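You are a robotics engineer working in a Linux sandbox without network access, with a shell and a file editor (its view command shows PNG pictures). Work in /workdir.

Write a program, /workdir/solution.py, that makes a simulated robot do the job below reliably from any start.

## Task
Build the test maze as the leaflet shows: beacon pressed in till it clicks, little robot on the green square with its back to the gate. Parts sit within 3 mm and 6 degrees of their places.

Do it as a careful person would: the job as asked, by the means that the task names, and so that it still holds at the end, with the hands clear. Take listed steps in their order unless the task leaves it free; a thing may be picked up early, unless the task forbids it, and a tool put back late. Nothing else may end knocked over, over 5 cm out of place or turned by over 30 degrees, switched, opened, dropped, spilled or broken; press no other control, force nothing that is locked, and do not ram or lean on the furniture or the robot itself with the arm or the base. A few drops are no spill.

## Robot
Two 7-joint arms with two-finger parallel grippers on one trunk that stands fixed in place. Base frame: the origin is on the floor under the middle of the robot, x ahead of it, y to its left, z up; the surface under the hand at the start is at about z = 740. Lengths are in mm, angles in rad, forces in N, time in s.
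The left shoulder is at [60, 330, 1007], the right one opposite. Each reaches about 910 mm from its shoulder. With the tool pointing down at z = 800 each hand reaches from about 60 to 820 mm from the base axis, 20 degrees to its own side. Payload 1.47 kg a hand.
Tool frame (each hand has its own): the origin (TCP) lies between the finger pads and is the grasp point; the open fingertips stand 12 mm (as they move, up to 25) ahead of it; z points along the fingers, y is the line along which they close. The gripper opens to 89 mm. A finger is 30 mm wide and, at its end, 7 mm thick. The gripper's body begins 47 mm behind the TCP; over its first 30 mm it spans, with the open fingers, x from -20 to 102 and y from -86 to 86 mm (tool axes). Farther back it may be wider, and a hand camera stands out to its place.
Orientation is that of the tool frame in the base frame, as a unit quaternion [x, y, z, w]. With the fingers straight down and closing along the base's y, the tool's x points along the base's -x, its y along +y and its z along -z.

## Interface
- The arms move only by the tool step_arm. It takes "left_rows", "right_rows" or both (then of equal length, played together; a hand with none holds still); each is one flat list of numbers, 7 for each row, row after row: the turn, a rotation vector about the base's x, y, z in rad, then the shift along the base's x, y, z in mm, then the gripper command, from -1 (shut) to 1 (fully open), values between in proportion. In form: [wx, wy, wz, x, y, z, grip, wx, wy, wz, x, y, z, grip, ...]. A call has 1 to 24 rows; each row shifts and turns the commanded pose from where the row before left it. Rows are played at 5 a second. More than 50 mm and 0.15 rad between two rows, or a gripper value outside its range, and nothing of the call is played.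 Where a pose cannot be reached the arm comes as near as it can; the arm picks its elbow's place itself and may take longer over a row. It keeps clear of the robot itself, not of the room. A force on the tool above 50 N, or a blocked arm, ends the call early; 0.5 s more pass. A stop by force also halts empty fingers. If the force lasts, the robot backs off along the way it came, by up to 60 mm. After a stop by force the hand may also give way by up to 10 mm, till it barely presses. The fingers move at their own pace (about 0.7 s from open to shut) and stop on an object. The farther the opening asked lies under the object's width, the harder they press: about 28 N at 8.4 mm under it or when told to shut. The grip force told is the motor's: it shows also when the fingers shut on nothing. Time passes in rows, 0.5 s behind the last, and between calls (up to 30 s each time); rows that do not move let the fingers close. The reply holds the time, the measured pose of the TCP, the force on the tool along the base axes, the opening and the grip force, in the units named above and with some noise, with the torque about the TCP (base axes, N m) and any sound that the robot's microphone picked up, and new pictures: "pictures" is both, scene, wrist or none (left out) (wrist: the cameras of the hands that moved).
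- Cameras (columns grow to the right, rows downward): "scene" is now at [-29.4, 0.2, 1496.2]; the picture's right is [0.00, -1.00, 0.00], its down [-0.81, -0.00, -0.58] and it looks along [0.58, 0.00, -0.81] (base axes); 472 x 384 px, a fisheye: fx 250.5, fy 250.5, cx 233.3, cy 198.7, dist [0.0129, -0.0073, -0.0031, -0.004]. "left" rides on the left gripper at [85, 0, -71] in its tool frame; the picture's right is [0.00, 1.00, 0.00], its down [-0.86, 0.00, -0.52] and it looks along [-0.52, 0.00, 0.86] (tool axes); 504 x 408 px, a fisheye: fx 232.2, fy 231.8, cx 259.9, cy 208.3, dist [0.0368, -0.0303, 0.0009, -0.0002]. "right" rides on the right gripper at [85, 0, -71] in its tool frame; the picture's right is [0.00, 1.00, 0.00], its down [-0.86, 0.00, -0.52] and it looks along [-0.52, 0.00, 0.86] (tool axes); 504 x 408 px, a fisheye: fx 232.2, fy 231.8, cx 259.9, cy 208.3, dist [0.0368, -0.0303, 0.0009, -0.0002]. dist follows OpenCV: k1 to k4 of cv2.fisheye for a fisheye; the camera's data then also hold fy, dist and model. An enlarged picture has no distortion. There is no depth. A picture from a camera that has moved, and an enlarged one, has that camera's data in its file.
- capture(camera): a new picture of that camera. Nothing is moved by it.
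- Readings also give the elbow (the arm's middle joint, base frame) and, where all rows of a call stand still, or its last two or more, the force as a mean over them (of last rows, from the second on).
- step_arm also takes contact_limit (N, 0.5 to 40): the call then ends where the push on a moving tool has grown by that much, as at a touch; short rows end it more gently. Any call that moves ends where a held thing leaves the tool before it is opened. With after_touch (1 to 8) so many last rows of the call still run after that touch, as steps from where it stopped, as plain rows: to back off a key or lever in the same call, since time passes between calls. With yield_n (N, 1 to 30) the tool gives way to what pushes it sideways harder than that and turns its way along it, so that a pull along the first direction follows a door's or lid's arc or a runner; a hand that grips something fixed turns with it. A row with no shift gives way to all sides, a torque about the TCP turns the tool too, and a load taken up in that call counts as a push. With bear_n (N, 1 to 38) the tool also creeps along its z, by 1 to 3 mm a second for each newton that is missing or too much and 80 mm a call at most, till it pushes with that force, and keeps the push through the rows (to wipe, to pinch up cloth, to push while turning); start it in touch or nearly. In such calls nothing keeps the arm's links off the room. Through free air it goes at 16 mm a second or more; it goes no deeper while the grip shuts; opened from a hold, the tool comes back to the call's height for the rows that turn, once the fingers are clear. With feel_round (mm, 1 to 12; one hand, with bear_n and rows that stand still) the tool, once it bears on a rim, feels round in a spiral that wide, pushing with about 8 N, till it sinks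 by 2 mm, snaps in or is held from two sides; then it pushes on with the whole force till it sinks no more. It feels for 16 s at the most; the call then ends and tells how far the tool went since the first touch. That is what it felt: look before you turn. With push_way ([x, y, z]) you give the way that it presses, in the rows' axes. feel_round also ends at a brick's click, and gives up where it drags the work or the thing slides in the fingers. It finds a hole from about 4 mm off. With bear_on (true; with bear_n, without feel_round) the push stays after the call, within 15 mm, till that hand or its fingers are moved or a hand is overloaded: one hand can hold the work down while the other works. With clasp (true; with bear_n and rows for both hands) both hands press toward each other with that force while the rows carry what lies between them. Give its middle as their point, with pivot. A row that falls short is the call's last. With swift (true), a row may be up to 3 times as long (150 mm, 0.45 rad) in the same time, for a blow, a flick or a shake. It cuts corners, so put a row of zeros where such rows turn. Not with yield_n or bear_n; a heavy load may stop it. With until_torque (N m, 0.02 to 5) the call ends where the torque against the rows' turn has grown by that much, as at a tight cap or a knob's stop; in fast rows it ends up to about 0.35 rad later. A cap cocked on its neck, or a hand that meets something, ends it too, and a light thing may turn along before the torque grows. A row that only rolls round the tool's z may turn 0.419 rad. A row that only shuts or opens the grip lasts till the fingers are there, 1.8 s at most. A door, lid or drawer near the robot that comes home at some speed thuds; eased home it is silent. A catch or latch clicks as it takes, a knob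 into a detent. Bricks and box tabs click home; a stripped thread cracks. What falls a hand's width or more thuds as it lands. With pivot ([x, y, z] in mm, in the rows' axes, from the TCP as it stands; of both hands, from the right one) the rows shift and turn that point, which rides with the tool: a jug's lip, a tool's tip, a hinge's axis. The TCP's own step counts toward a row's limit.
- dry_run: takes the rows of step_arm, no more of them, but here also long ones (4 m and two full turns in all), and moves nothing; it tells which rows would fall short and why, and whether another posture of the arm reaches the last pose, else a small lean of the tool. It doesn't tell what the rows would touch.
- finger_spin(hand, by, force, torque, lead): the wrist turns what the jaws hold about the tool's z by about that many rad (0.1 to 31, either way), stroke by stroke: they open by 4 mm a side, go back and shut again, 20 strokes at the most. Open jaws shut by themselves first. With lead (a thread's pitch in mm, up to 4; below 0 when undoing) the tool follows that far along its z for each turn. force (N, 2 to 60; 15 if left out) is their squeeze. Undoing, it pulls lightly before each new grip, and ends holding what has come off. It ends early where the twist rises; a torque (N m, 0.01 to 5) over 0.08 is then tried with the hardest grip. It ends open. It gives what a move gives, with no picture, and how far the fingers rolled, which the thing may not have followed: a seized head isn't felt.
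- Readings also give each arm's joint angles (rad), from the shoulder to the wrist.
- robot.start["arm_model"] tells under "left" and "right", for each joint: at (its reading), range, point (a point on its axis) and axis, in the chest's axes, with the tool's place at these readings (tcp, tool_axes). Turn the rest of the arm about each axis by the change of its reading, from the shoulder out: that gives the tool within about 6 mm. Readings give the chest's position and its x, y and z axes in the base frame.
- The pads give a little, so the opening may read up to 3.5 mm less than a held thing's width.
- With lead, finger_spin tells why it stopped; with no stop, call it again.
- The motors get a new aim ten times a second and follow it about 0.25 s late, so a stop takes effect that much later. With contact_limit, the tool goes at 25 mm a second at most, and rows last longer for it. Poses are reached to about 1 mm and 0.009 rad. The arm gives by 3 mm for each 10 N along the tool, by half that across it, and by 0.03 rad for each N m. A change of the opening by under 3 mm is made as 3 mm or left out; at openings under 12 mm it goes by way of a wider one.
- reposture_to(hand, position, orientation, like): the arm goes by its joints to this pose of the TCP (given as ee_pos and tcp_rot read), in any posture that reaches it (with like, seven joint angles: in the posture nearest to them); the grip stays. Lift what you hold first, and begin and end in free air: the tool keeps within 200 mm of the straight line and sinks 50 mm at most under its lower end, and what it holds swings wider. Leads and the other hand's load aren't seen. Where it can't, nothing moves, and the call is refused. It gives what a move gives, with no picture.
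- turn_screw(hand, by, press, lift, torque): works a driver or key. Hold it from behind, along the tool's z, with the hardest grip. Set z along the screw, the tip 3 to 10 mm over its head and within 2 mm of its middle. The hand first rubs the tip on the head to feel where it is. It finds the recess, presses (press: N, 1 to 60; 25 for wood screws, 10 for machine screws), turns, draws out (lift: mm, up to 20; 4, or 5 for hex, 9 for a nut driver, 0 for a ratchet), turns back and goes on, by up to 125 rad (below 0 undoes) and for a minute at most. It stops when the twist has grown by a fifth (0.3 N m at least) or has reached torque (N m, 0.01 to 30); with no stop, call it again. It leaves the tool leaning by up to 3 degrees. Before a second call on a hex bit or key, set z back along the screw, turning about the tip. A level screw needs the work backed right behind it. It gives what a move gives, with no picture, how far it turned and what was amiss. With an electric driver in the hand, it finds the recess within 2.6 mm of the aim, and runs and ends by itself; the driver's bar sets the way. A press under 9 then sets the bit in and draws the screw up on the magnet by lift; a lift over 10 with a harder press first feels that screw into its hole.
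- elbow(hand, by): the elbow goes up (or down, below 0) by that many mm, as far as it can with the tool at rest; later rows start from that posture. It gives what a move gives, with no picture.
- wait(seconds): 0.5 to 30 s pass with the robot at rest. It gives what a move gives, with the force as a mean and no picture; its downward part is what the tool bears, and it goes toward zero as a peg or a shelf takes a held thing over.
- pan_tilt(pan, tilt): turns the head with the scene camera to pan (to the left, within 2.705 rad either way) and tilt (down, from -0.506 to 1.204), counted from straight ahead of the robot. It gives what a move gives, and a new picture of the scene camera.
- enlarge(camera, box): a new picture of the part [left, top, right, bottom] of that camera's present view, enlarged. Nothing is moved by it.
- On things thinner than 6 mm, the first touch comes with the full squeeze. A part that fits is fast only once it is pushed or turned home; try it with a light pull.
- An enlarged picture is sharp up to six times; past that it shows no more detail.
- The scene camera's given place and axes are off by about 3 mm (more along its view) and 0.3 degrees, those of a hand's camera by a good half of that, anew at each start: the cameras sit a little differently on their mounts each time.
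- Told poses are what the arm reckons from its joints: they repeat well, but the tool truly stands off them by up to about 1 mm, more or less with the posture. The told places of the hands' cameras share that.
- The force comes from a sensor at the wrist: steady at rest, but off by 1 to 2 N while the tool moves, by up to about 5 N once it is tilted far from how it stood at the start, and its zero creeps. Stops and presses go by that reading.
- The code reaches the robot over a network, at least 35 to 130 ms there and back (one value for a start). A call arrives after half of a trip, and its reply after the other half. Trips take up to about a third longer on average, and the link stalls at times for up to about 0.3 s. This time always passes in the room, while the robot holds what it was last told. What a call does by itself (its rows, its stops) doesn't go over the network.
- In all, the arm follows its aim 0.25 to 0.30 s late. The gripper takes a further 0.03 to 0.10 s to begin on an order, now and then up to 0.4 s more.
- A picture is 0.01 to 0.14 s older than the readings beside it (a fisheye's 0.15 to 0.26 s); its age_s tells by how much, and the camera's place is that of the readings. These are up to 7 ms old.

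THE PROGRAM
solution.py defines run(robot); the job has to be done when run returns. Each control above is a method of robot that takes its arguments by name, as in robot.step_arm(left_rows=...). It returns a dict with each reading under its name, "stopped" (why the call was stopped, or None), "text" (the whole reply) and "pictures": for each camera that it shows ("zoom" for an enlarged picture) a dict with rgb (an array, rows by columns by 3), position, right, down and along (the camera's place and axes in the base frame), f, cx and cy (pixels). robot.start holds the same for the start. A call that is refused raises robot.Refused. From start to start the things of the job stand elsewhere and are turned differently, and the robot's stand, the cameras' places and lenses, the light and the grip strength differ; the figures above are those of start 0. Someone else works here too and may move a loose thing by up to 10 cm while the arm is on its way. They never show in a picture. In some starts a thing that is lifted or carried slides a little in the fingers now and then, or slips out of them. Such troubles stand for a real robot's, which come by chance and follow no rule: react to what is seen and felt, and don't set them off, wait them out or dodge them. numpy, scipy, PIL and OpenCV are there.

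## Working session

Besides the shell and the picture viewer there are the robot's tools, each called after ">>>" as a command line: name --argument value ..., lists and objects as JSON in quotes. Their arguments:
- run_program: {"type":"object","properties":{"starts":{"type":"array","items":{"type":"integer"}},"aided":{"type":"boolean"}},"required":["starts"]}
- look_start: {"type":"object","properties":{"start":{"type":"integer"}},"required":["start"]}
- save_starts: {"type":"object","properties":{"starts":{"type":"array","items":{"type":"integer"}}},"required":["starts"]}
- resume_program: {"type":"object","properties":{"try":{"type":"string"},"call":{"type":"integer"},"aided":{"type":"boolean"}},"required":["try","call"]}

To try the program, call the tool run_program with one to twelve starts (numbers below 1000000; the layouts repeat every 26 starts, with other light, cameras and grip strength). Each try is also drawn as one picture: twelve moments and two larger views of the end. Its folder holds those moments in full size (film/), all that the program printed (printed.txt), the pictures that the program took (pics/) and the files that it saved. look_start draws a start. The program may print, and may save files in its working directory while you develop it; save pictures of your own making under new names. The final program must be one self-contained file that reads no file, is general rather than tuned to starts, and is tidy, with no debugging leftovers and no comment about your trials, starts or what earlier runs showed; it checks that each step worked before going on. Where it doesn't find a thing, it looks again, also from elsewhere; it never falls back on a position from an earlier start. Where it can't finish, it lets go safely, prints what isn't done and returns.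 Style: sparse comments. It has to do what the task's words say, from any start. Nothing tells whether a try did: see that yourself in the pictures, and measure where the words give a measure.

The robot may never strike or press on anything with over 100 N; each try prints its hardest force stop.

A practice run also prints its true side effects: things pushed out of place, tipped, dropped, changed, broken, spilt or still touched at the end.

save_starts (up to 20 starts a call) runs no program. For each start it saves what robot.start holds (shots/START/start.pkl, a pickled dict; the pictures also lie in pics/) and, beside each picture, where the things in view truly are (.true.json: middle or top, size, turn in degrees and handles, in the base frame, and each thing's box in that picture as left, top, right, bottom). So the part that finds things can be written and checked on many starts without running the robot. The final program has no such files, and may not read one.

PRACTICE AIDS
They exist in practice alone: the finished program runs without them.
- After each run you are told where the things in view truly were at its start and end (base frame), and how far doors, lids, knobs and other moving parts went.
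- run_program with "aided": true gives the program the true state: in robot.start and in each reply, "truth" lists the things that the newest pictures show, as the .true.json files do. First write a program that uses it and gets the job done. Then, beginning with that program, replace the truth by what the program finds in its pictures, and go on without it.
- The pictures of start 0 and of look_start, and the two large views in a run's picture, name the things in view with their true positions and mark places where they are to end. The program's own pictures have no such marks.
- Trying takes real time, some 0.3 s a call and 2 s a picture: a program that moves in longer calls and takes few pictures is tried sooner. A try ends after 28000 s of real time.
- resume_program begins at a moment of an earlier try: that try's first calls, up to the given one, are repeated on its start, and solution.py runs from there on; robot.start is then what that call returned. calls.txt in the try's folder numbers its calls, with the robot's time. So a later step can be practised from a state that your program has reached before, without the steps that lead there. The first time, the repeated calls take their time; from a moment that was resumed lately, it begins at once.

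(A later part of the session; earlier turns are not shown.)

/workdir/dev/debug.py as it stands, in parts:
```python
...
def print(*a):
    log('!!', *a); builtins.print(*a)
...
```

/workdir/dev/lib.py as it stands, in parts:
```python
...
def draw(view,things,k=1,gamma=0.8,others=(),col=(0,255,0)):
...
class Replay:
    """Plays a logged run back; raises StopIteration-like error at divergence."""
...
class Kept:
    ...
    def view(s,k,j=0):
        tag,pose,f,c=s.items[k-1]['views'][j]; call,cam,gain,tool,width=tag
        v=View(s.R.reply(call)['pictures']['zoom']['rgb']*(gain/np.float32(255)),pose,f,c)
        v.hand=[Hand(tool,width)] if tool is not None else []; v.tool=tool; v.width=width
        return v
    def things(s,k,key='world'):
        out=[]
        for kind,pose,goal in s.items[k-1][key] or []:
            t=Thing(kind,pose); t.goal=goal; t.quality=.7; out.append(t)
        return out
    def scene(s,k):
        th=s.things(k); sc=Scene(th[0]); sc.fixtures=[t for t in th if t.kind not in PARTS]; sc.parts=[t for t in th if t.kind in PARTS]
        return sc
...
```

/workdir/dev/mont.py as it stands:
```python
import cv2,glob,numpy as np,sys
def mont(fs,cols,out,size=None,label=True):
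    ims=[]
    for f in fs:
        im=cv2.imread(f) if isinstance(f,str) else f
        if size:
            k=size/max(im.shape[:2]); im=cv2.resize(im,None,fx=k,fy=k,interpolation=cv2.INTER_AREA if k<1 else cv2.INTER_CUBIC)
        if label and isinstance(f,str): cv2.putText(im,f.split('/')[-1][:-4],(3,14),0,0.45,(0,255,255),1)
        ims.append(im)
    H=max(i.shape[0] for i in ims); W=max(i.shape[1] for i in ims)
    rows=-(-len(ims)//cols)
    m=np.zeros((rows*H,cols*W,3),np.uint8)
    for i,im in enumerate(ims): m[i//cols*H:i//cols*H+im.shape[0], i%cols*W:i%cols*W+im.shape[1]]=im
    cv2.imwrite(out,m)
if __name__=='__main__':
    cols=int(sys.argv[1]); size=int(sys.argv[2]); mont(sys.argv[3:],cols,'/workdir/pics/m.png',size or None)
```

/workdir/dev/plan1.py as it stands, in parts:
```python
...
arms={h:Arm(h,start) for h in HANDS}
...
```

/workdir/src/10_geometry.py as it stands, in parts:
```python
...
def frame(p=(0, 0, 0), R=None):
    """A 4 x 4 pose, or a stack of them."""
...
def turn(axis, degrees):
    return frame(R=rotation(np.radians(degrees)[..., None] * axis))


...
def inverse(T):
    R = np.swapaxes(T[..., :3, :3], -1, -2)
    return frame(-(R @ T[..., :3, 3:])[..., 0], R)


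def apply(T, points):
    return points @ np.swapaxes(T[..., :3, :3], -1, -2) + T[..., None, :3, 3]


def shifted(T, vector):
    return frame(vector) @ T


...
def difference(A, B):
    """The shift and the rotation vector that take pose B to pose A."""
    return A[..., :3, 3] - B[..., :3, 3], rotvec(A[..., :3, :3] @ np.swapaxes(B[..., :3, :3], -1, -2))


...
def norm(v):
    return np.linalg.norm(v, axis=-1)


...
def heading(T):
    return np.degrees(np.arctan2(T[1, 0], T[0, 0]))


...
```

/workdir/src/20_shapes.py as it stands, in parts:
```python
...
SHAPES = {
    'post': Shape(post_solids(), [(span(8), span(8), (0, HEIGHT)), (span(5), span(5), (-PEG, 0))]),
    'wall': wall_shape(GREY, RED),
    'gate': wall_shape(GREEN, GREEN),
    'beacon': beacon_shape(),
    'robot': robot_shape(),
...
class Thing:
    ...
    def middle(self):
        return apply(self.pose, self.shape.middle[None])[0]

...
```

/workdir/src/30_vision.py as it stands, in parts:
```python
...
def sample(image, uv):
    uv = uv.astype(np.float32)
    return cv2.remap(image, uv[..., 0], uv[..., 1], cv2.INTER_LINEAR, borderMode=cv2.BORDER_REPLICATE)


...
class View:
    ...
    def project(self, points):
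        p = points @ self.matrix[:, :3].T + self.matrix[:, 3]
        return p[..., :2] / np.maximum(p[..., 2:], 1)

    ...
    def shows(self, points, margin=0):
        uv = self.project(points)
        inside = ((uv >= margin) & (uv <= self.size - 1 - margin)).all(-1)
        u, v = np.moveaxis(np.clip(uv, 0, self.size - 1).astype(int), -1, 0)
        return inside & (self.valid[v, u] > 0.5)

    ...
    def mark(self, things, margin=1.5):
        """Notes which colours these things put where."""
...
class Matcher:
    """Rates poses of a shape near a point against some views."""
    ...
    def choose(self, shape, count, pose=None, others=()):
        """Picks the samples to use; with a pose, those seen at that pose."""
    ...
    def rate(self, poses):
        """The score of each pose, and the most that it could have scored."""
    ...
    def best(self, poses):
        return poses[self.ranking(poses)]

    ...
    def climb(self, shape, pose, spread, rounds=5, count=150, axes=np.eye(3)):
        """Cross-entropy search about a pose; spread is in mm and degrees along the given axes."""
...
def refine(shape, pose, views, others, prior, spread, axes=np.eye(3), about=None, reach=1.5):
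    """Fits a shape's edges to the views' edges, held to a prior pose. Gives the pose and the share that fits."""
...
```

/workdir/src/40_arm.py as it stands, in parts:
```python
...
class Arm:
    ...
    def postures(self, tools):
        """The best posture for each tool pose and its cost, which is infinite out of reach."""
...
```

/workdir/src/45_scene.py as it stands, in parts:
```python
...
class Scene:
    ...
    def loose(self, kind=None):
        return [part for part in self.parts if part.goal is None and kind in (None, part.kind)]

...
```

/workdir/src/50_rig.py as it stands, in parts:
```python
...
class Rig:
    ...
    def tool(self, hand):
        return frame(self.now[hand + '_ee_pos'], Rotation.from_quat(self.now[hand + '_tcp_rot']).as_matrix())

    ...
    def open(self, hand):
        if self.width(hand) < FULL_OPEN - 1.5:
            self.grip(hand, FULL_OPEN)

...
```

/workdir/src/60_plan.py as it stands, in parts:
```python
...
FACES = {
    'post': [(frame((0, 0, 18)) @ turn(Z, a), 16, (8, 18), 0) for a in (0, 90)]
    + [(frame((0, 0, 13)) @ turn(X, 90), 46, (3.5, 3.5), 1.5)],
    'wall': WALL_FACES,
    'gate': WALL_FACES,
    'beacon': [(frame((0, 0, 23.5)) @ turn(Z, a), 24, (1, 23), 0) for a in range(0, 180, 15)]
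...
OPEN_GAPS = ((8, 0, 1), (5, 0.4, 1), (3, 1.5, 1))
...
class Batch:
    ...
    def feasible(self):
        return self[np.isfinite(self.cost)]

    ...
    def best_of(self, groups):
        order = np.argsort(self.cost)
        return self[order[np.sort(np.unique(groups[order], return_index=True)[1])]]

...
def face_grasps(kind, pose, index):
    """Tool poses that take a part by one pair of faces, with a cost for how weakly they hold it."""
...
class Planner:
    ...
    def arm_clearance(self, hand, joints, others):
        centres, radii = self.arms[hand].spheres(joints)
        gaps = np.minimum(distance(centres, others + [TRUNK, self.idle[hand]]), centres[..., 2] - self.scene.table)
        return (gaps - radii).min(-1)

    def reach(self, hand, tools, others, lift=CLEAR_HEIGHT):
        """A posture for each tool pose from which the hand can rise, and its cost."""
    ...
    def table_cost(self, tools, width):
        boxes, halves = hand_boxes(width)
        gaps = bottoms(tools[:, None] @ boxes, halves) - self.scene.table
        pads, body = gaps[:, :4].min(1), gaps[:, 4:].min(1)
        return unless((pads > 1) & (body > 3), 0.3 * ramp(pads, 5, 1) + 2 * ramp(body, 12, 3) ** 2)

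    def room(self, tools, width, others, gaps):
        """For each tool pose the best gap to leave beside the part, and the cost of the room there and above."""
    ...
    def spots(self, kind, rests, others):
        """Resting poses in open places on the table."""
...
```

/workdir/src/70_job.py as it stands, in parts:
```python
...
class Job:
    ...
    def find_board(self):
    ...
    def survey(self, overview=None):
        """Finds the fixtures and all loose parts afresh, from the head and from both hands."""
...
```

```bash
cd /workdir && cp solution.py old/solution_019.py && cat > solution.py <<'E'
import numpy as np
from scipy.spatial.transform import Rotation
def run(robot):
    h='right'; g=-1.0
    def pose(r): return np.array(r[h+'_ee_pos']), Rotation.from_quat(r[h+'_tcp_rot'])
    p0,R0=pose(robot.start); now=robot.start
    def go(p,R=R0,pace=4):
        nonlocal now
        for _ in range(2):
            q,Q=pose(now); d=p-q; w=(R*Q.inv()).as_rotvec(); n=int(max(1,np.ceil(np.linalg.norm(d)/pace)))
            rows=[[*(w/n),*(d/n),g]]*n+[[0]*6+[g]]
            now=robot.step_arm(right_rows=[float(x) for r in rows for x in r])
    for off,bear,wide in (((1.5,0),8,3),((-1.5,0),8,3),((2.5,1),8,3),((-2.5,-1),8,3),((1.5,0),5,2),((-2,0),5,3),((0,0),8,3)):
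        go(p0+np.array([*off,0]))
        t=now['clock']; q,Q=pose(now)
        now=robot.step_arm(right_rows=[0,0,0,0,0,0,g]*3,bear_n=bear,feel_round=wide,push_way=[0,0,-1])
        p,R=pose(now)
        print(off,bear,wide,'from',(q-p0).round(1),'to',(p-p0).round(1),np.degrees((R*R0.inv()).as_rotvec()).round(1),now[h+'_wrist_force'],'%.1f s'%(now['clock']-t),now['stopped'],[l for l in now['text'].split('\n') if not l.startswith(('left','right','ch','head','clock'))])
        robot.enlarge(camera='right',box=[180,120,340,280])
        go(np.r_[p[:2],p0[2]],R)
E
sed -n 699,704p runs/019_start0/calls.txt | cut -c1-150
```

```text
699 1179.5 s enlarge
700 1179.6 s enlarge
701 1181.0 s step_arm
702 1183.1 s step_arm
703 1184.1 s step_arm
704 1184.2 s enlarge
```

>>> resume_program --try "runs/019_start0" --call 701

```text
start 0: the program ran to its end; ended at 1339 s after 42 calls; force stops 0; side effects: maze wall is still touched; picture: runs/020_start0/film.png
truly, at the start (base frame, mm): maze post middle [413.0, 236.0, 763.0], turned 91.0 degrees; maze post middle [562.0, 420.0, 763.0], turned -31.0 degrees; maze post middle [638.0, 397.0, 763.0], turned -11.0 degrees; maze post middle [707.0, 224.0, 763.0], turned 160.0 degrees; maze post middle [746.0, 238.0, 763.0], turned -23.0 degrees; maze post middle [439.0, 303.0, 763.0], turned 137.0 degrees; maze wall middle [389.0, -220.0, 758.0], turned 60.0 degrees; maze wall middle [698.0, -238.0, 763.0], turned -59.0 degrees; maze wall middle [874.0, -180.0, 758.0], turned 118.0 degrees; maze wall middle [480.0, -211.0, 758.0], turned 35.0 degrees; maze wall middle [376.0, -325.0, 758.0], turned 87.0 degrees; maze wall middle [786.0, -277.0, 758.0], turned -78.0 degrees; green gate middle [464.0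, -304.0, 758.0], turned -93.0 degrees; little robot middle [530.0, 497.0, 766.0], turned 47.0 degrees; beacon middle [435.0, 416.0, 752.0], turned -176.0 degrees; post holder middle [600.0, 300.0, 748.0], turned -90.0 degrees
truly, at the end (base frame, mm): maze post middle [574.0, -84.0, 768.0], turned 0.0 degrees; maze post middle [574.0, 84.0, 768.0], turned 0.0 degrees; maze post middle [658.0, 84.0, 768.0], turned 0.0 degrees; maze post middle [658.0, -84.0, 768.0], turned 90.0 degrees; maze post middle [574.0, 0.0, 768.0], turned -1.0 degrees; maze post middle [688.0, -6.0, 763.0], turned -89.0 degrees; maze wall middle [532.0, 84.0, 773.0], turned -180.0 degrees; maze wall middle [658.0, 42.0, 773.0], turned -89.0 degrees; maze wall middle [658.0, 126.0, 773.0], turned 90.0 degrees; maze wall middle [574.0, -43.0, 773.0], turned -90.0 degrees; maze wall middle [616.0, -2.0, 810.0], turned -177.0 degrees; green gate middle [464.0, -304.0, 758.0], turned -93.0 degrees; little robot middle [530.0, 497.0, 766.0], turned 47.0 degrees; beacon middle [700.0, 126.0, 781.0], turned -97.0 degrees; maze leaflet middle [904.0, 114.0, 873.0], turned -93.0 degrees; wall holder middle [615.0, -300.0, 747.0], turned -90.0 degrees
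(1.5, 0) 8 3 from [ 1.3  0.1 -0.1] to [ 1.6  0.2 -4.8] [ 0.3 -0.8 -2. ] [-0.1, 1.5, 7.7] 17.5 s None ['the right tool went since the first touch: [-1.6, -1.0, -0.4]']
(-1.5, 0) 8 3 from [-2.5  0.   0.4] to [-1.1 -0.6 -3.2] [0.7 0.  2.2] [-0.7, 1.7, 8.3] 17.4 s None ['the right tool went since the first touch: [-0.4, -0.7, -0.3]']
(2.5, 1) 8 3 from [ 2.3  0.5 -0.6] to [ 2.5  0.1 -5. ] [ 0.8 -1.1 -2.1] [-0.1, 1.5, 6.8] 17.5 s None ['the right tool went since the first touch: [-1.6, -1.4, -0.6]']
(-2.5, -1) 8 3 from [-2.5 -0.9 -0.4] to [-2.6  0.3 -3.3] [ 0.2 -0.1 -0.9] [-1.0, -2.5, 8.4] 17.4 s None ['the right tool went since the first touch: [-1.6, 0.5, -0.1]']
(1.5, 0) 5 2 from [ 0.8 -0.3  0.2] to [  2.1   0.2 -39.7] [ 0.1  0.3 -1.1] [-2.8, 1.3, 5.5] 20.2 s None ['the right tool went since the first touch: [0.4, -0.2, -0.3]']
(-2, 0) 5 3 from [-2.   0.8 -0.3] to [-1.8 -1.  -3.5] [-0.2 -0.1 -0.6] [-1.1, -0.1, 6.2] 17.5 s None ['the right tool went since the first touch: [-1.0, -1.8, 0.0]']
(0, 0) 8 3 from [0.6 0.  0.3] to [ 2.  -0.8 -3.8] [ 0.9 -0.1  2.5] [-0.3, 1.9, 8.2] 17.4 s None ['the right tool went since the first touch: [-0.1, -1.2, -0.2]']
```

```bash
cd /workdir && ls runs/020_start0/pics | tail -16; python3 dev/mont.py 4 420 $(ls runs/020_start0/pics/*zoom.png | tail -7)
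```

```text
761_zoom.json
761_zoom.png
767_zoom.json
767_zoom.png
774_zoom.json
774_zoom.png
780_zoom.json
780_zoom.png
786_zoom.json
786_zoom.png
793_zoom.json
793_zoom.png
799_zoom.json
799_zoom.png
```

View /workdir/pics/m.png

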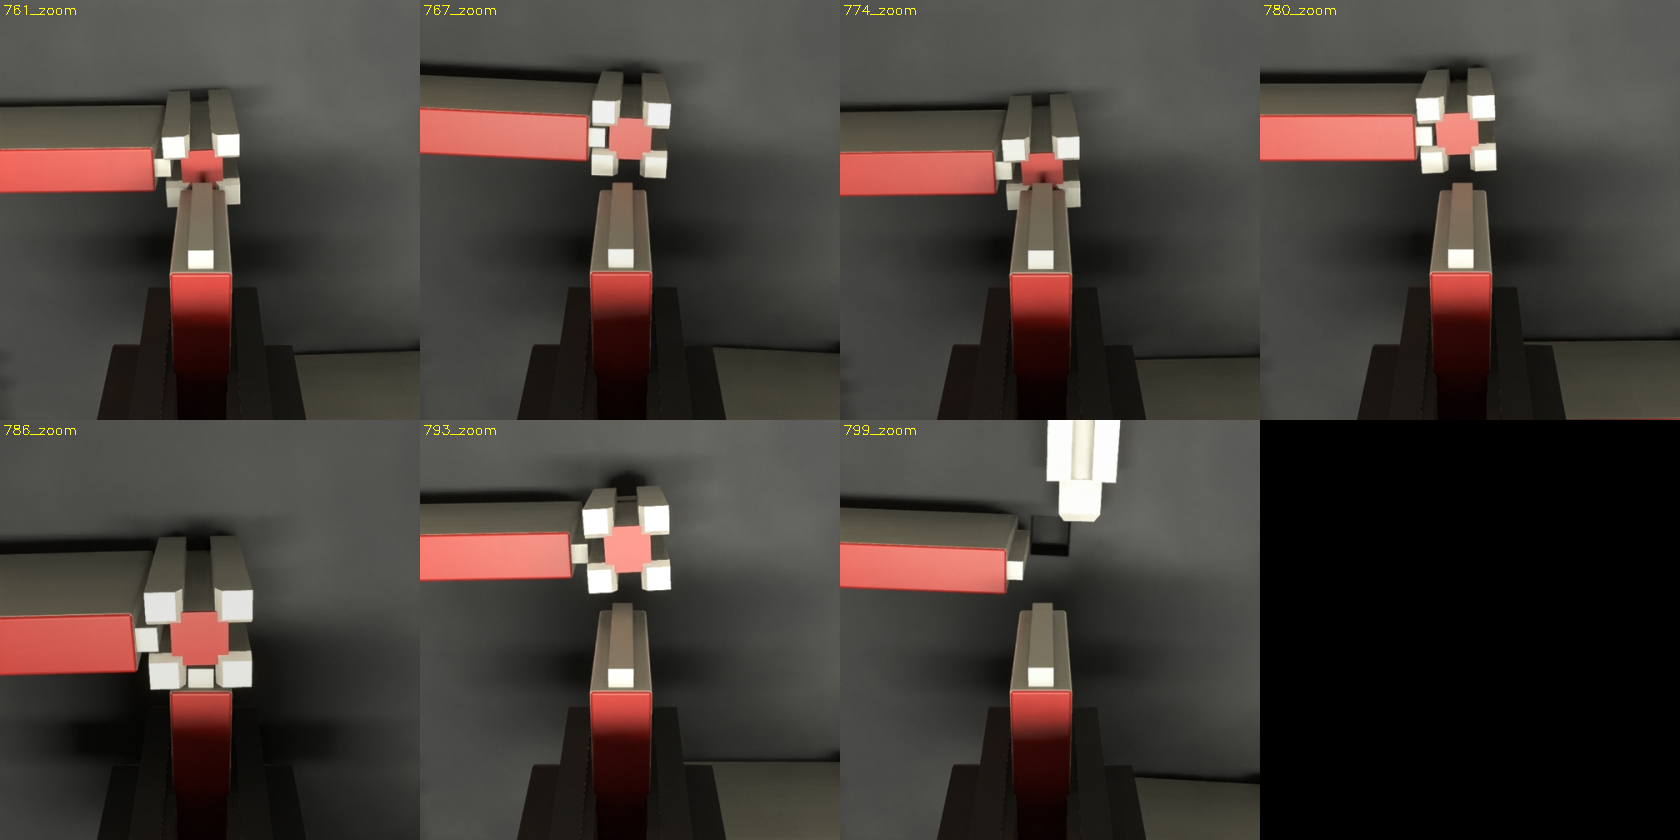

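```bash
cd /workdir && cat > dev/x1.py <<'E'
exec(open('/workdir/dev/lib.py').read())
K=Kept('019_start1'); k=len(K.items); sc=K.scene(k)
for t in sc.things(): print(t, round(heading(t.pose)), t.goal is not None)
job=Job(K.R); job.scene=sc; P=Planner(job.rig.arms,sc,job.parked)
w=[p for p in sc.loose('wall')][0]; others=sc.things(w)
for idx in (0,2):
    b=face_grasps('wall',w.pose,idx); width=FACES['wall'][idx][1]
    b.cost+=P.table_cost(b.tool,width); b=b.feasible()
    b.cost+=P.room(b.tool,width,others,OPEN_GAPS)[1]; b=b.feasible(); b=b.best_of(b.family)
    j,c=P.arms['right'].postures(b.tool)
    g=P.arm_clearance('right',j,others)
    for f,cc,gg,r,r0,jj in zip(b.family,c,g,P.reach('right',b.tool,others)[1],P.reach('right',b.tool,others,0)[1],j):
        if np.isfinite(cc): print(f,cc,gg,r,r0,jj)
E
python3 dev/x1.py; cat dev/plan1.py | head -30
```

```text
board at [615, 1, 764] 0 False
leaflet at [924, 34, 839] 3 False
wall holder at [616, -300, 743] 0 False
post holder at [601, 299, 747] 0 False
gate at [535, -373, 744] -175 False
robot at [402, 369, 765] 9 False
wall at [896, -264, 757] -113 False
post at [573, 85, 767] 90 True
post at [657, 85, 767] -90 True
post at [573, 1, 767] -180 True
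post at [657, 1, 767] -180 True
post at [574, -83, 766] 0 True
post at [658, -83, 767] -180 True
beacon at [699, 127, 780] 0 True
wall at [657, 127, 772] -90 True
wall at [531, 84, 772] -180 True
wall at [657, 43, 772] -90 True
wall at [615, 1, 772] 0 True
wall at [658, -124, 773] -90 False
exec(open('/workdir/dev/lib.py').read())
start=pickle.load(open('/workdir/shots/0/start.pkl','rb'))
arms={h:Arm(h,start) for h in HANDS}
def pointing_down(position, yaw, tilt=0): return frame(position) @ turn(Z, yaw) @ turn(Y, 180 + tilt)
parked={h:arms[h].postures(pointing_down((230,480*arms[h].side,1120),90*arms[h].side)[None])[0][0] for h in HANDS}
WALLS=[((0,1),(1,1)),((2,0),(2,1)),((2,1),(2,2)),((1,2),(2,2)),((1,2),(1,3)),((2,3),(2,4))]
def load(s):
    th=[Thing(k,p) for k,p in pickle.load(open(f'/workdir/dev/scene{s}.pkl','rb'))]
    sc=Scene(th[0]); sc.fixtures=[t for t in th if t.kind not in PARTS]; sc.parts=[t for t in th if t.kind in PARTS and t.middle[0]<950]
    return sc
def tilt_of(T): return int(round(np.degrees(np.arccos(-T[2,2]))*np.sign(T[2,0]+1e-6)))
if __name__=='__main__':
  for s in map(int,sys.argv[1:]):
    sc=load(s); pl=Planner(arms,sc,parked); B=sc.board.pose
    goals=[('post',frame(node(*n))) for n in sorted(HOLES,key=lambda n:n[1])]+[('beacon',frame(SOCKET))]+[('wall',slot(*l)) for l in WALLS]+[('robot',frame(START)),('gate',slot(*GATEWAY))]
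    print('layout',s)
    for kind,g in goals:
        loose=sorted([p for p in sc.parts if p.kind==kind and p.goal is None],key=lambda p:-p.middle[1])
        if not loose: print('  no',kind); continue
        p=loose[0]; t=time.time()
        mv,c=pl.route(p,B@g,sc.things(p))
        pose=p.pose; d=[]
        for m in mv:
            d.append('%s w%d %d>%d c%.1f'%(m.hand[0],m.width,tilt_of(pose@m.grasp),tilt_of(m.target@m.grasp),m.cost)); pose=m.target
        print('  %-26s lean %3d t %4.1f'%(p,lean(p.pose),time.time()-t),' | '.join(d) or 'NONE',flush=True)
        p.pose=B@g; p.goal=1
```

```bash
cd /workdir && d=runs/019_start3; ls $d/k001*; python3 dev/mont.py 2 800 $d/k001_survey.jpg $d/k001_survey1.jpg $d/k001_survey3.jpg  $d/k001_survey4.jpg
```

```text
runs/019_start3/k001_survey.jpg
runs/019_start3/k001_survey1.jpg
runs/019_start3/k001_survey2.jpg
runs/019_start3/k001_survey3.jpg
runs/019_start3/k001_survey4.jpg
```

View /workdir/pics/m.png

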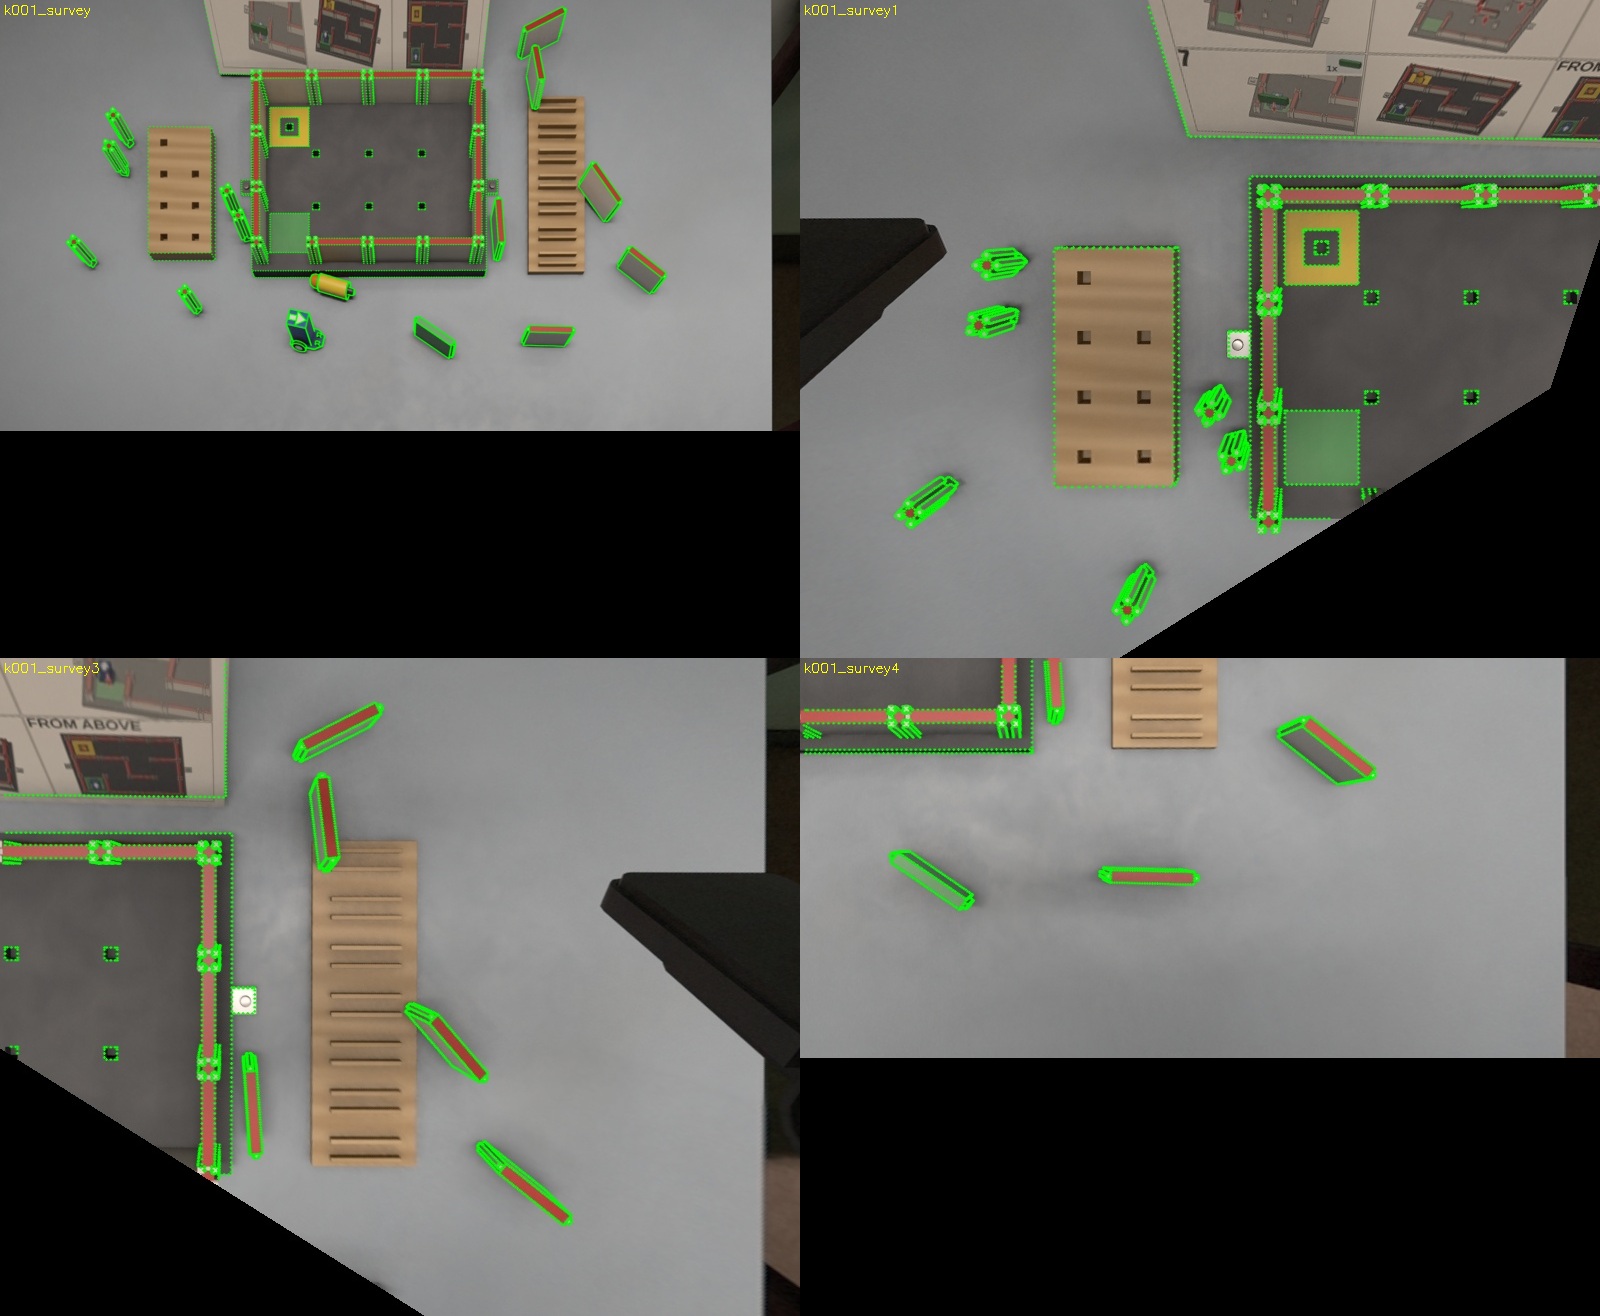

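```bash
cd /workdir && cat > dev/x1.py <<'E'
exec(open('/workdir/dev/lib.py').read())
K=Kept('019_start1'); k=len(K.items); sc=K.scene(k)
job=Job(K.R); job.scene=sc; P=Planner(job.rig.arms,sc,job.parked)
arm=job.rig.arms['right']
for p in ((896,-264,768),(874,-179,768),(900,-430,768),(900,-200,750)):
  print(p, 'radial', np.degrees(np.arctan2(p[1]+330,p[0]-60)))
  for tilt in range(20,90,10):
    yaws=np.arange(-90,91,10)
    row=''
    for flip in (0,180):
        tools=frame(p)@turn(Z,yaws)@turn(Y,180-tilt)@turn(Z,flip)
        c=arm.postures(tools)[1]
        row+=''.join('#' if np.isfinite(x) else '.' for x in c)+'  x up %.2f  '%tools[0,2,0]
    print(tilt,row)
E
python3 dev/x1.py; cat dev/detect.py
```

```text
(896, -264, 768) radial 4.513988458001262
20 ...................  x up -0.34  ...................  x up 0.34  
30 ...................  x up -0.50  ...................  x up 0.50  
40 .......######......  x up -0.64  .......######......  x up 0.64  
50 ......########.....  x up -0.77  ......########.....  x up 0.77  
60 ......########.....  x up -0.87  ......########.....  x up 0.87  
70 ......########.....  x up -0.94  ......########.....  x up 0.94  
80 ......########.....  x up -0.98  ......########.....  x up 0.98  
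(874, -179, 768) radial 10.509119665915183
20 ...................  x up -0.34  ...................  x up 0.34  
30 .........###.......  x up -0.50  .........###.......  x up 0.50  
40 .......#######.....  x up -0.64  .......#######.....  x up 0.64  
50 ......#########....  x up -0.77  ......#########....  x up 0.77  
60 ......#########....  x up -0.87  ......#########....  x up 0.87  
70 ......#########....  x up -0.94  ......#########....  x up 0.94  
80 ......#########....  x up -0.98  ......#########....  x up 0.98  
(900, -430, 768) radial -6.788974574438791
20 ...................  x up -0.34  ...................  x up 0.34  
30 ...................  x up -0.50  ...................  x up 0.50  
40 .......####........  x up -0.64  .......####........  x up 0.64  
50 .....#######.......  x up -0.77  .....#######.......  x up 0.77  
60 .....########......  x up -0.87  .....########......  x up 0.87  
70 .....########......  x up -0.94  .....########......  x up 0.94  
80 .....########......  x up -0.98  .....########......  x up 0.98  
(900, -200, 750) radial 8.797410709991064
20 ...................  x up -0.34  ...................  x up 0.34  
30 ...................  x up -0.50  ...................  x up 0.50  
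40 .........###.......  x up -0.64  .........###.......  x up 0.64  
50 .......######......  x up -0.77  .......######......  x up 0.77  
60 .......#######.....  x up -0.87  .......#######.....  x up 0.87  
70 .......###.###.....  x up -0.94  .......#######.....  x up 0.94  
80 .......#######.....  x up -0.98  .......#######.....  x up 0.98  
exec(open('/workdir/dev/lib.py').read())
for s in map(int,sys.argv[1:]):
    ms,B=stored(s); t=time.time()
    sc=Scene(Thing('board',B)); sc.find_edges(ms[0]); sc.find_fixtures(ms); t1=time.time()-t
    sc.discover(ms)
    print(s,'t %.1f %.1f'%(t1,time.time()-t),sc.limits[1],[(f.kind[:4],*(f.pose[:2,3]-B[:2,3]).round().tolist(),round(float(heading(f.pose)),1)) for f in sc.fixtures[1:]])
    left=list(sc.parts); errs=[]
    for tr in truth_of(s):
        kind,c,yaw,tilt=truthpose(tr)
        if kind not in PARTS: continue
        near=[p for p in left if p.kind==kind and norm(p.middle-c)<15]
        if not near: print('   MISSING',kind,c,yaw,tilt); continue
        p=min(near,key=lambda p:norm(p.middle-c)); left.remove(p)
        e=p.middle-c; dl=lean(p.pose)-tilt
        errs.append(e)
        if norm(e)>3 or abs(dl)>3 or p.quality<.5: print('   off',kind,c,e.round(1),'lean',lean(p.pose).round(1),tilt,'q %.2f s %.2f'%(p.quality,p.share))
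    for p in left: print('   EXTRA',p,lean(p.pose).round(),'q %.2f s %.2f'%(p.quality,p.share))
    pickle.dump([(t.kind,t.pose) for t in sc.things()],open(f'/workdir/dev/scene{s}.pkl','wb'))
    if len(sys.argv)==2:
        cv2.imwrite('/workdir/pics/a.png',draw(ms[0],sc.things()))
        cv2.imwrite('/workdir/pics/b.png',np.hstack([draw(m,sc.things()) for m in ms[1:]]))
```

```bash
cd /workdir && cat >> dev/lib.py <<'E'
def log(*a): pass
def keep(*a,**k): pass
def replay_survey(d):
    """The five survey mosaics of a run, with the job."""
    global keep
    got=[]
    def keep(name,views,*a,**k): got.append(views)
    job=Job(Replay('/workdir/runs/'+d)); job.survey(job.find_board()); return job,got[0]
E
cat > dev/x1.py <<'E'
exec(open('/workdir/dev/lib.py').read())
for d in ('019_start3','019_start1'):
  job,views=replay_survey(d); sc=job.scene
  B=sc.board.pose
  for kind,off in (('wall holder',(0,-300,-15)),('post holder',(-15,300,-15))):
    pose=shifted(B,off); sh=SHAPES[kind]
    for v in views:
        v.known[:]=0; v.mark([sc.board]+v.hand)
        m=Matcher([v],pose[:3,3],sh.radius+20,1.5).choose(sh,400,pose)
        s,most=m.rate(pose[None])
        pts=apply(pose,sh.spots[sh.spots[:,5]>.9,:3]); pts=pts[v.shows(pts)]
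        if len(pts):
            hsv=cv2.cvtColor(sample(v.image,v.project(pts)[None])+np.float32(.01),cv2.COLOR_RGB2HSV)[0]
            print(d,kind,'%.2f'%(s/most)[0],np.percentile(hsv,[10,50,90],axis=0).T.round(2).tolist())
E
python3 dev/x1.py
```

```text
019_start3 wall holder 0.92 [[28.98, 30.05, 30.87], [0.49, 0.54, 0.74], [0.24, 0.54, 0.61]]
019_start3 wall holder 0.73 [[28.82, 29.52, 30.51], [0.44, 0.48, 0.51], [0.41, 0.5, 0.6]]
019_start3 wall holder 0.82 [[28.9, 29.62, 30.72], [0.45, 0.49, 0.56], [0.41, 0.62, 0.69]]
019_start3 post holder 0.86 [[29.93, 30.32, 30.77], [0.52, 0.54, 0.57], [0.5, 0.56, 0.59]]
019_start3 post holder 0.93 [[29.38, 29.99, 30.46], [0.49, 0.5, 0.53], [0.43, 0.48, 0.56]]
019_start3 post holder 0.78 [[29.56, 30.16, 30.46], [0.49, 0.51, 0.52], [0.56, 0.59, 0.63]]
019_start1 wall holder 0.94 [[29.34, 30.55, 31.6], [0.49, 0.53, 0.72], [0.28, 0.64, 0.7]]
019_start1 wall holder 0.85 [[28.79, 29.85, 31.35], [0.46, 0.49, 0.52], [0.42, 0.54, 0.62]]
019_start1 wall holder 0.86 [[29.16, 30.71, 31.77], [0.45, 0.48, 0.51], [0.56, 0.64, 0.69]]
019_start1 post holder 0.86 [[30.23, 31.05, 31.68], [0.51, 0.53, 0.56], [0.59, 0.65, 0.69]]
019_start1 post holder 0.91 [[29.47, 30.02, 30.89], [0.49, 0.51, 0.53], [0.45, 0.51, 0.62]]
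019_start1 post holder 0.89 [[29.98, 30.72, 31.4], [0.48, 0.51, 0.53], [0.57, 0.62, 0.65]]
```

```bash
cd /workdir && cat > dev/x1.py <<'E'
exec(open('/workdir/dev/lib.py').read())
def locate(kind, views, poses, spread, others=()):
    shape, places = SHAPES[kind], apply(poses, SHAPES[kind].middle[None])[:, 0]
    matcher = Matcher(views, places.mean(0), shape.radius + norm(np.ptp(places, axis=0)) / 2, 3.5)
    b = matcher.choose(shape, 150, poses[len(poses) // 2]).best(poses); pose=b[0]
    print(kind,poses[len(poses) // 2][:3,3],[len(s[0]) for s in matcher.samples],pose[:3,3],matcher.rate(pose[None]))
    matcher = Matcher(views, apply(pose, shape.middle[None])[0], shape.radius + 20, 1.5).choose(shape, 400, pose, others)
    pose = matcher.climb(shape, pose, (4, 4, 0, 0, 0, 2))
    pose, _ = refine(shape, pose, views, others, pose, spread, reach=2.5)
    score, most = matcher.rate(pose[None])
    print('  ',pose[:3,3],score/most)
    return Thing(kind, pose) if score[0] > 0.35 * most[0] else None
for d in ('019_start3',):
  job,views=replay_survey(d); sc=job.scene
E
python3 dev/x1.py
```

```text
board [624.   0. 755.] [150] [666.  49. 755.] (array([47682.12]), array([70747.53]))
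   [667.95  50.14 755.34] [0.84]
leaflet [ 897.95 -201.86  745.34] [64] [857.95  78.14 745.34] (array([2991.98]), array([3903.57]))
   [856.31  78.34 745.27] [0.69]
wall holder [667.95  50.14 740.34] [150] [ 667.95 -250.86  740.34] (array([18848.37]), array([20332.61]))
   [ 666.5  -251.27  740.32] [0.91]
post holder [667.95  50.14 740.34] [150] [647.95 351.14 740.34] (array([14739.35]), array([18471.86]))
   [651.13 350.23 740.33] [0.89]
leaflet [ 896.85 -201.69  744.02] [64, 11, 77] [846.85  78.31 744.02] (array([2120.82]), array([7662.5]))
   [844.5   79.76 744.45] [0.54]
wall holder [666.85  50.31 739.02] [150, 146, 83] [616.85 344.31 739.02] (array([9531.82]), array([49156.34]))
   [623.51 347.59 739.03] [0.16]
post holder [666.85  50.31 739.02] [144, 143, 71] [646.85 351.31 739.02] (array([16895.09]), array([42035.15]))
   [650.95 350.27 738.97] [0.54]
```

```bash
cd /workdir && nproc && cat > dev/hand1.py <<'E'
exec(open('/workdir/dev/lib.py').read())
def cases(runs):
    for d in runs:
        K=Kept(d); first=None
        for k,it in enumerate(K.items,1):
            if it['name']=='inspect': first=None
            if it['name']=='load':
                v=K.view(k); b=K.things(k,'before')[0]
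                if first is None: first=inverse(v.tool)@b.pose
                yield d,k,v,b.kind,v.tool@first,K
if __name__=='__main__':
    ims=[]
    for d,k,v,kind,prior,K in cases(['019_start0','019_start1','019_start3']):
        ax=v.tool[:3,:3]; sh=SHAPES[kind]
        pose,share=refine(sh,prior,[v],[],prior,(1.5,.7,1.5,.7,2,.7),ax,reach=1.0)
        s,t=difference(pose,prior)
        print(d[-1],k,kind,s@ax,np.degrees(t@ax),'%.2f'%share)
        if share<.7:
            im=draw(v,[Thing(kind,pose)],k=1,gamma=.6); cv2.putText(im,f'{d[-1]} {k} {share:.2f}',(5,30),0,1,(0,255,255),2); ims.append(im)
    print(len(ims)); mont(ims[:24],6,'/workdir/pics/m.png',320)
E
python3 dev/hand1.py | awk '{printf "%s   |  ", $0; if (NR%2==0) print ""}'
```

```text
2
0 4 post [-0.08 -0.01 -0.28] [-0.09 -0.23  0.15] 0.82   |  0 6 post [ 0.01 -0.04 -0.37] [-0.04 -0.25  0.11] 0.94   |  
0 11 post [ 0.28 -0.05 -0.44] [-0.02  0.28  0.08] 0.89   |  0 13 post [ 0.38 -0.05 -0.6 ] [-0.01  0.14  0.07] 0.96   |  
0 18 post [0.02 0.   0.12] [-0.    0.02 -0.2 ] 0.73   |  0 20 post [ 0.03 -0.04  0.08] [ 0.01 -0.05  0.03] 0.91   |  
0 26 post [ 0.26 -0.05 -0.03] [-0.   -0.25  0.18] 0.83   |  0 28 post [ 0.28 -0.02 -0.07] [-0.04 -0.27  0.12] 0.95   |  
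0 33 post [-0.09  0.01 -0.3 ] [ 0.05 -0.3   0.01] 0.80   |  0 35 post [-0.13 -0.01 -0.21] [ 0.06 -0.2   0.09] 0.94   |  
0 37 post [-0.13 -0.01 -0.19] [ 0.06 -0.17  0.09] 0.96   |  0 42 post [ 0.56 -0.04 -0.39] [ 0.08 -0.19 -0.18] 0.91   |  
0 44 post [ 0.56 -0.06 -0.37] [ 0.1  -0.13 -0.14] 0.93   |  0 49 beacon [ 0.06 -0.13 -0.56] [-0.04  0.46 -0.12] 0.79   |  
0 50 beacon [ 0.36 -0.09 -0.83] [-0.    0.54 -0.08] 0.73   |  0 54 beacon [-0.81  0.05  0.51] [ 0.1  -1.61 -0.04] 0.73   |  
0 56 beacon [-0.94  0.19  0.38] [-0.26 -2.19  0.09] 0.76   |  0 58 beacon [-1.06  0.1   0.62] [ 0.04 -1.82 -0.07] 0.69   |  
0 59 beacon [-0.47  0.02  0.33] [ 0.16 -0.49 -0.1 ] 0.72   |  0 60 beacon [-0.56  0.01  0.31] [-0.02 -0.99  0.01] 0.70   |  
0 64 beacon [-1.04  0.14  1.52] [-0.18  0.07  0.14] 0.70   |  0 66 beacon [-1.66  0.13  1.79] [-0.27 -1.55  0.2 ] 0.69   |  
0 67 beacon [-2.38  0.13  2.67] [-0.09 -1.19  0.06] 0.60   |  0 68 beacon [-2.    0.19  1.89] [-0.43 -1.29  0.23] 0.57   |  
0 72 beacon [ 0.79  0.24 -0.57] [-0.33 -1.01  0.22] 0.78   |  0 74 beacon [-0.93  0.16  0.55] [-0.35 -1.76  0.23] 0.80   |  
0 75 beacon [ 2.44  0.11 -0.18] [-0.09  1.91  0.06] 0.49   |  0 76 beacon [2.31 0.16 0.14] [-0.07  2.3   0.07] 0.51   |  
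0 80 beacon [-0.2  -0.23 -0.14] [ 0.33 -0.24  0.15] 0.71   |  0 82 beacon [-0.17 -0.2  -0.2 ] [ 0.32 -0.39  0.14] 0.78   |  
0 88 beacon [-0.07 -0.05  0.32] [-0.04  0.61  0.09] 0.78   |  0 89 beacon [ 0.12 -0.05  0.19] [-0.02  0.68  0.09] 0.69   |  
0 93 beacon [ 0.71  0.11 -0.53] [ 0.02  1.28 -0.08] 0.76   |  0 95 beacon [ 0.48 -0.09 -0.41] [ 0.13  0.99 -0.08] 0.75   |  
0 97 beacon [ 0.46 -0.04 -0.37] [-0.01  1.02  0.07] 0.73   |  0 99 beacon [ 0.61 -0.09 -0.35] [ 0.16  1.63 -0.07] 0.85   |  
0 100 beacon [ 0.16 -0.08  0.33] [ 0.08  1.   -0.01] 0.69   |  0 101 beacon [ 0.17 -0.04 -0.24] [ 0.16 -0.88 -0.07] 0.69   |  
0 105 beacon [-0.29  0.07  0.31] [-0.12 -0.85  0.09] 0.76   |  0 107 beacon [-0.37  0.14  0.02] [-0.26 -1.85  0.1 ] 0.80   |  
0 109 beacon [-0.48  0.13  0.06] [-0.03 -1.88 -0.04] 0.77   |  0 110 beacon [ 0.09 -0.01 -0.1 ] [ 0.18 -0.12 -0.1 ] 0.70   |  
0 111 beacon [ 0.02  0.03 -0.22] [ 0.02 -0.89 -0.01] 0.75   |  0 119 beacon [ 1.05  0.11 -0.06] [-0.14  0.89  0.08] 0.74   |  
0 121 beacon [0.35 0.01 0.32] [-0.11  0.09  0.1 ] 0.72   |  0 123 beacon [0.39 0.02 0.17] [-0.07 -0.21  0.08] 0.67   |  
0 125 beacon [0.48 0.03 0.06] [-0.06 -0.32  0.06] 0.67   |  0 130 wall [ 0.21  0.03 -0.3 ] [-0.04 -0.02 -0.26] 0.88   |  
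0 132 wall [ 0.34 -0.07 -0.33] [-0.01  0.09 -0.11] 0.91   |  0 137 wall [ 0.46 -0.08 -0.39] [-0.04 -0.02 -0.07] 0.90   |  
0 139 wall [ 0.82 -0.12 -0.62] [-0.02  0.12 -0.05] 0.90   |  0 144 wall [ 1.19  0.1  -1.32] [-0.14  0.31 -0.12] 0.80   |  
0 146 wall [ 1.56 -0.05 -1.47] [-0.1   0.61  0.19] 0.86   |  0 148 wall [ 1.36  0.05 -1.25] [-0.07  0.51 -0.04] 0.80   |  
0 153 wall [ 0.43 -0.03 -0.56] [ 0.06 -0.08  0.06] 0.94   |  0 155 wall [ 0.31 -0.04 -0.63] [ 0.07 -0.23  0.09] 0.90   |  
0 160 wall [-0.39 -0.06  0.36] [ 0.11 -0.41  0.15] 0.85   |  0 161 wall [-0.31 -0.    0.29] [ 0.1  -0.39 -0.02] 0.85   |  
0 165 wall [ 0.76 -0.05 -0.58] [0.12 0.04 0.04] 0.90   |  0 167 wall [ 0.87 -0.04 -0.72] [0.08 0.14 0.09] 0.92   |  
0 169 wall [ 0.8  -0.04 -0.68] [0.05 0.25 0.03] 0.93   |  0 171 wall [ 1.   -0.01 -0.99] [-0.02 -0.11  0.02] 0.88   |  
0 173 wall [ 1.15 -0.04 -1.16] [0.03 0.95 0.09] 0.90   |  0 175 wall [ 0.86 -0.06 -1.09] [0.06 0.86 0.09] 0.94   |  
0 177 wall [ 0.59  0.33 -0.53] [-0.07  0.66 -0.46] 0.32   |  0 178 wall [0.32 0.3  0.17] [-0.36  0.25 -0.09] 0.39   |  
0 182 wall [ 0.91 -0.07 -0.54] [0.06 0.23 0.12] 0.91   |  0 184 wall [ 1.   -0.06 -0.63] [0.07 0.32 0.1 ] 0.92   |  
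0 189 wall [-0.85 -0.03  1.56] [-0.11  0.55  0.1 ] 0.67   |  0 190 wall [-0.49  0.07  1.13] [-0.1   0.37  0.01] 0.81   |  
0 194 wall [ 0.3   0.07 -0.56] [ 0.04  0.02 -0.09] 0.94   |  0 196 wall [ 0.33  0.02 -0.62] [ 0.05  0.   -0.04] 0.93   |  
0 203 robot [-0.48 -0.01  0.8 ] [-0.05 -0.15  0.23] 0.38   |  0 205 robot [-0.4  -0.01  0.28] [-0.04 -0.66  0.18] 0.45   |  
0 223 gate [-0.95 -0.14  0.9 ] [ 0.16 -0.38  0.13] 0.64   |  0 224 gate [-1.4  -0.08  1.17] [-0.03 -1.15 -0.17] 0.78   |  
0 228 gate [ 0.35  0.05 -0.08] [ 0.06 -0.31 -0.06] 0.86   |  0 230 gate [ 0.54  0.02 -0.19] [ 0.03 -0.09 -0.02] 0.80   |  
1 4 post [ 0.03  0.02 -0.04] [-0.18  0.16  0.11] 0.83   |  1 6 post [ 0.1   0.   -0.14] [-0.12  0.07  0.18] 0.82   |  
1 11 post [ 0.24 -0.03 -0.48] [0.03 0.28 0.18] 0.82   |  1 13 post [ 0.26 -0.03 -0.52] [0.02 0.28 0.19] 0.92   |  
1 18 post [ 0.34 -0.02 -0.56] [ 0.02  0.33 -0.01] 0.85   |  1 20 post [ 0.42 -0.03 -0.64] [0.06 0.33 0.04] 0.94   |  
1 25 post [-0.17 -0.03 -0.07] [0.09 0.19 0.06] 0.78   |  1 27 post [ 0.03 -0.05 -0.11] [ 0.07  0.41 -0.01] 0.87   |  
1 32 post [ 0.45  0.04 -1.08] [-0.21 -0.14  0.22] 0.90   |  1 34 post [ 0.41  0.02 -1.01] [-0.15 -0.09  0.13] 0.90   |  
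1 39 post [ 0.16  0.01 -0.61] [-0.04 -0.15  0.04] 0.87   |  1 41 post [ 0.06 -0.03 -0.45] [0.03 0.02 0.06] 0.93   |  
1 46 beacon [-0.77 -0.38 -0.4 ] [ 0.52 -0.99 -0.14] 0.75   |  1 47 beacon [-0.53 -0.37 -0.2 ] [ 0.34 -0.28 -0.25] 0.68   |  
1 51 beacon [-0.4   0.    0.11] [-0.03 -0.29  0.08] 0.69   |  1 53 beacon [-0.46  0.07  0.21] [-0.2  -0.11  0.18] 0.68   |  
1 58 wall [ 0.87 -0.14 -0.79] [0.09 0.69 0.07] 0.87   |  1 60 wall [ 0.97 -0.09 -0.78] [0.08 0.67 0.03] 0.85   |  
1 62 wall [ 1.01 -0.12 -0.94] [0.09 0.7  0.04] 0.86   |  1 67 wall [-0.03 -0.13 -0.49] [ 0.06  0.16 -0.01] 0.75   |  
1 69 wall [-0.08 -0.02 -0.55] [ 0.04 -0.   -0.19] 0.71   |  1 74 wall [ 0.79 -0.05 -0.3 ] [-0.1   0.39  0.01] 0.90   |  
1 76 wall [ 0.69 -0.07 -0.42] [-0.07  0.22 -0.02] 0.88   |  1 78 wall [ 0.6  -0.11 -0.5 ] [ 0.02 -0.07  0.03] 0.90   |  
1 83 wall [ 1.42 -0.09 -0.53] [0.03 0.75 0.05] 0.90   |  1 85 wall [ 1.84 -0.18 -0.71] [0.06 0.93 0.15] 0.85   |  
1 90 wall [ 0.5  -0.01 -0.2 ] [-0.01  0.23 -0.14] 0.90   |  1 92 wall [ 0.61 -0.09 -0.22] [-0.01  0.33  0.01] 0.88   |  
1 94 wall [ 0.64 -0.07 -0.37] [ 0.05  0.09 -0.07] 0.87   |  1 96 wall [ 0.4  -0.08 -1.06] [ 0.05 -0.1   0.01] 0.86   |  
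3 4 post [ 0.42 -0.    0.56] [ 0.   -0.24  0.12] 0.84   |  3 6 post [0.41 0.01 0.54] [ 0.03 -0.23  0.09] 0.85   |  
3 11 post [ 0.89 -0.01 -0.49] [ 0.01 -0.19  0.27] 0.92   |  3 13 post [ 0.91 -0.01 -0.49] [ 0.   -0.16  0.2 ] 0.98   |  
3 18 post [ 0.58  0.03 -0.87] [-0.08 -0.49  0.16] 0.92   |  3 20 post [ 0.41  0.01 -0.65] [-0.05 -0.36  0.22] 0.95   |  
3 25 post [ 0.64 -0.03 -0.9 ] [ 0.11 -0.33 -0.11] 0.93   |  3 27 post [ 0.63 -0.07 -0.9 ] [ 0.15 -0.34 -0.08] 0.94   |  
3 29 post [ 0.64 -0.07 -0.9 ] [ 0.15 -0.34 -0.07] 0.94   |  3 31 post [ 0.64 -0.06 -0.91] [ 0.14 -0.34 -0.09] 0.93   |  
3 36 post [ 0.41 -0.07 -0.42] [ 0.14 -0.24 -0.02] 0.81   |  3 38 post [ 0.28 -0.06 -0.24] [ 0.1  -0.04 -0.16] 0.84   |  
3 43 post [ 0.29 -0.03 -0.73] [ 0.07 -0.4   0.15] 0.87   |  3 45 post [ 0.3  -0.04 -0.7 ] [ 0.06 -0.38  0.17] 0.91   |  
3 50 beacon [-1.    0.25  0.2 ] [-0.43  0.73  0.07] 0.76   |  3 51 beacon [-1.49  0.28 -0.31] [-0.79  0.65  0.47] 0.73   |  
3 52 beacon [-1.57  0.23 -0.08] [-0.52 -0.48  0.61] 0.66   |  3 53 beacon [-0.65  0.17  0.77] [ 0.85 -0.52 -0.91] 0.52   |  
3 54 beacon [-0.79  0.26 -0.02] [-0.02  0.03 -0.63] 0.26   |  3 55 beacon [-0.69  0.26  0.01] [-0.   -0.02 -0.68] 0.25   |  
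3 56 beacon [-0.45  0.3   0.24] [-0.29  0.03 -0.13] 0.22   |  3 57 beacon [-0.7   0.26  0.48] [ 0.2  -0.07 -0.47] 0.17   |  
28   |  
```

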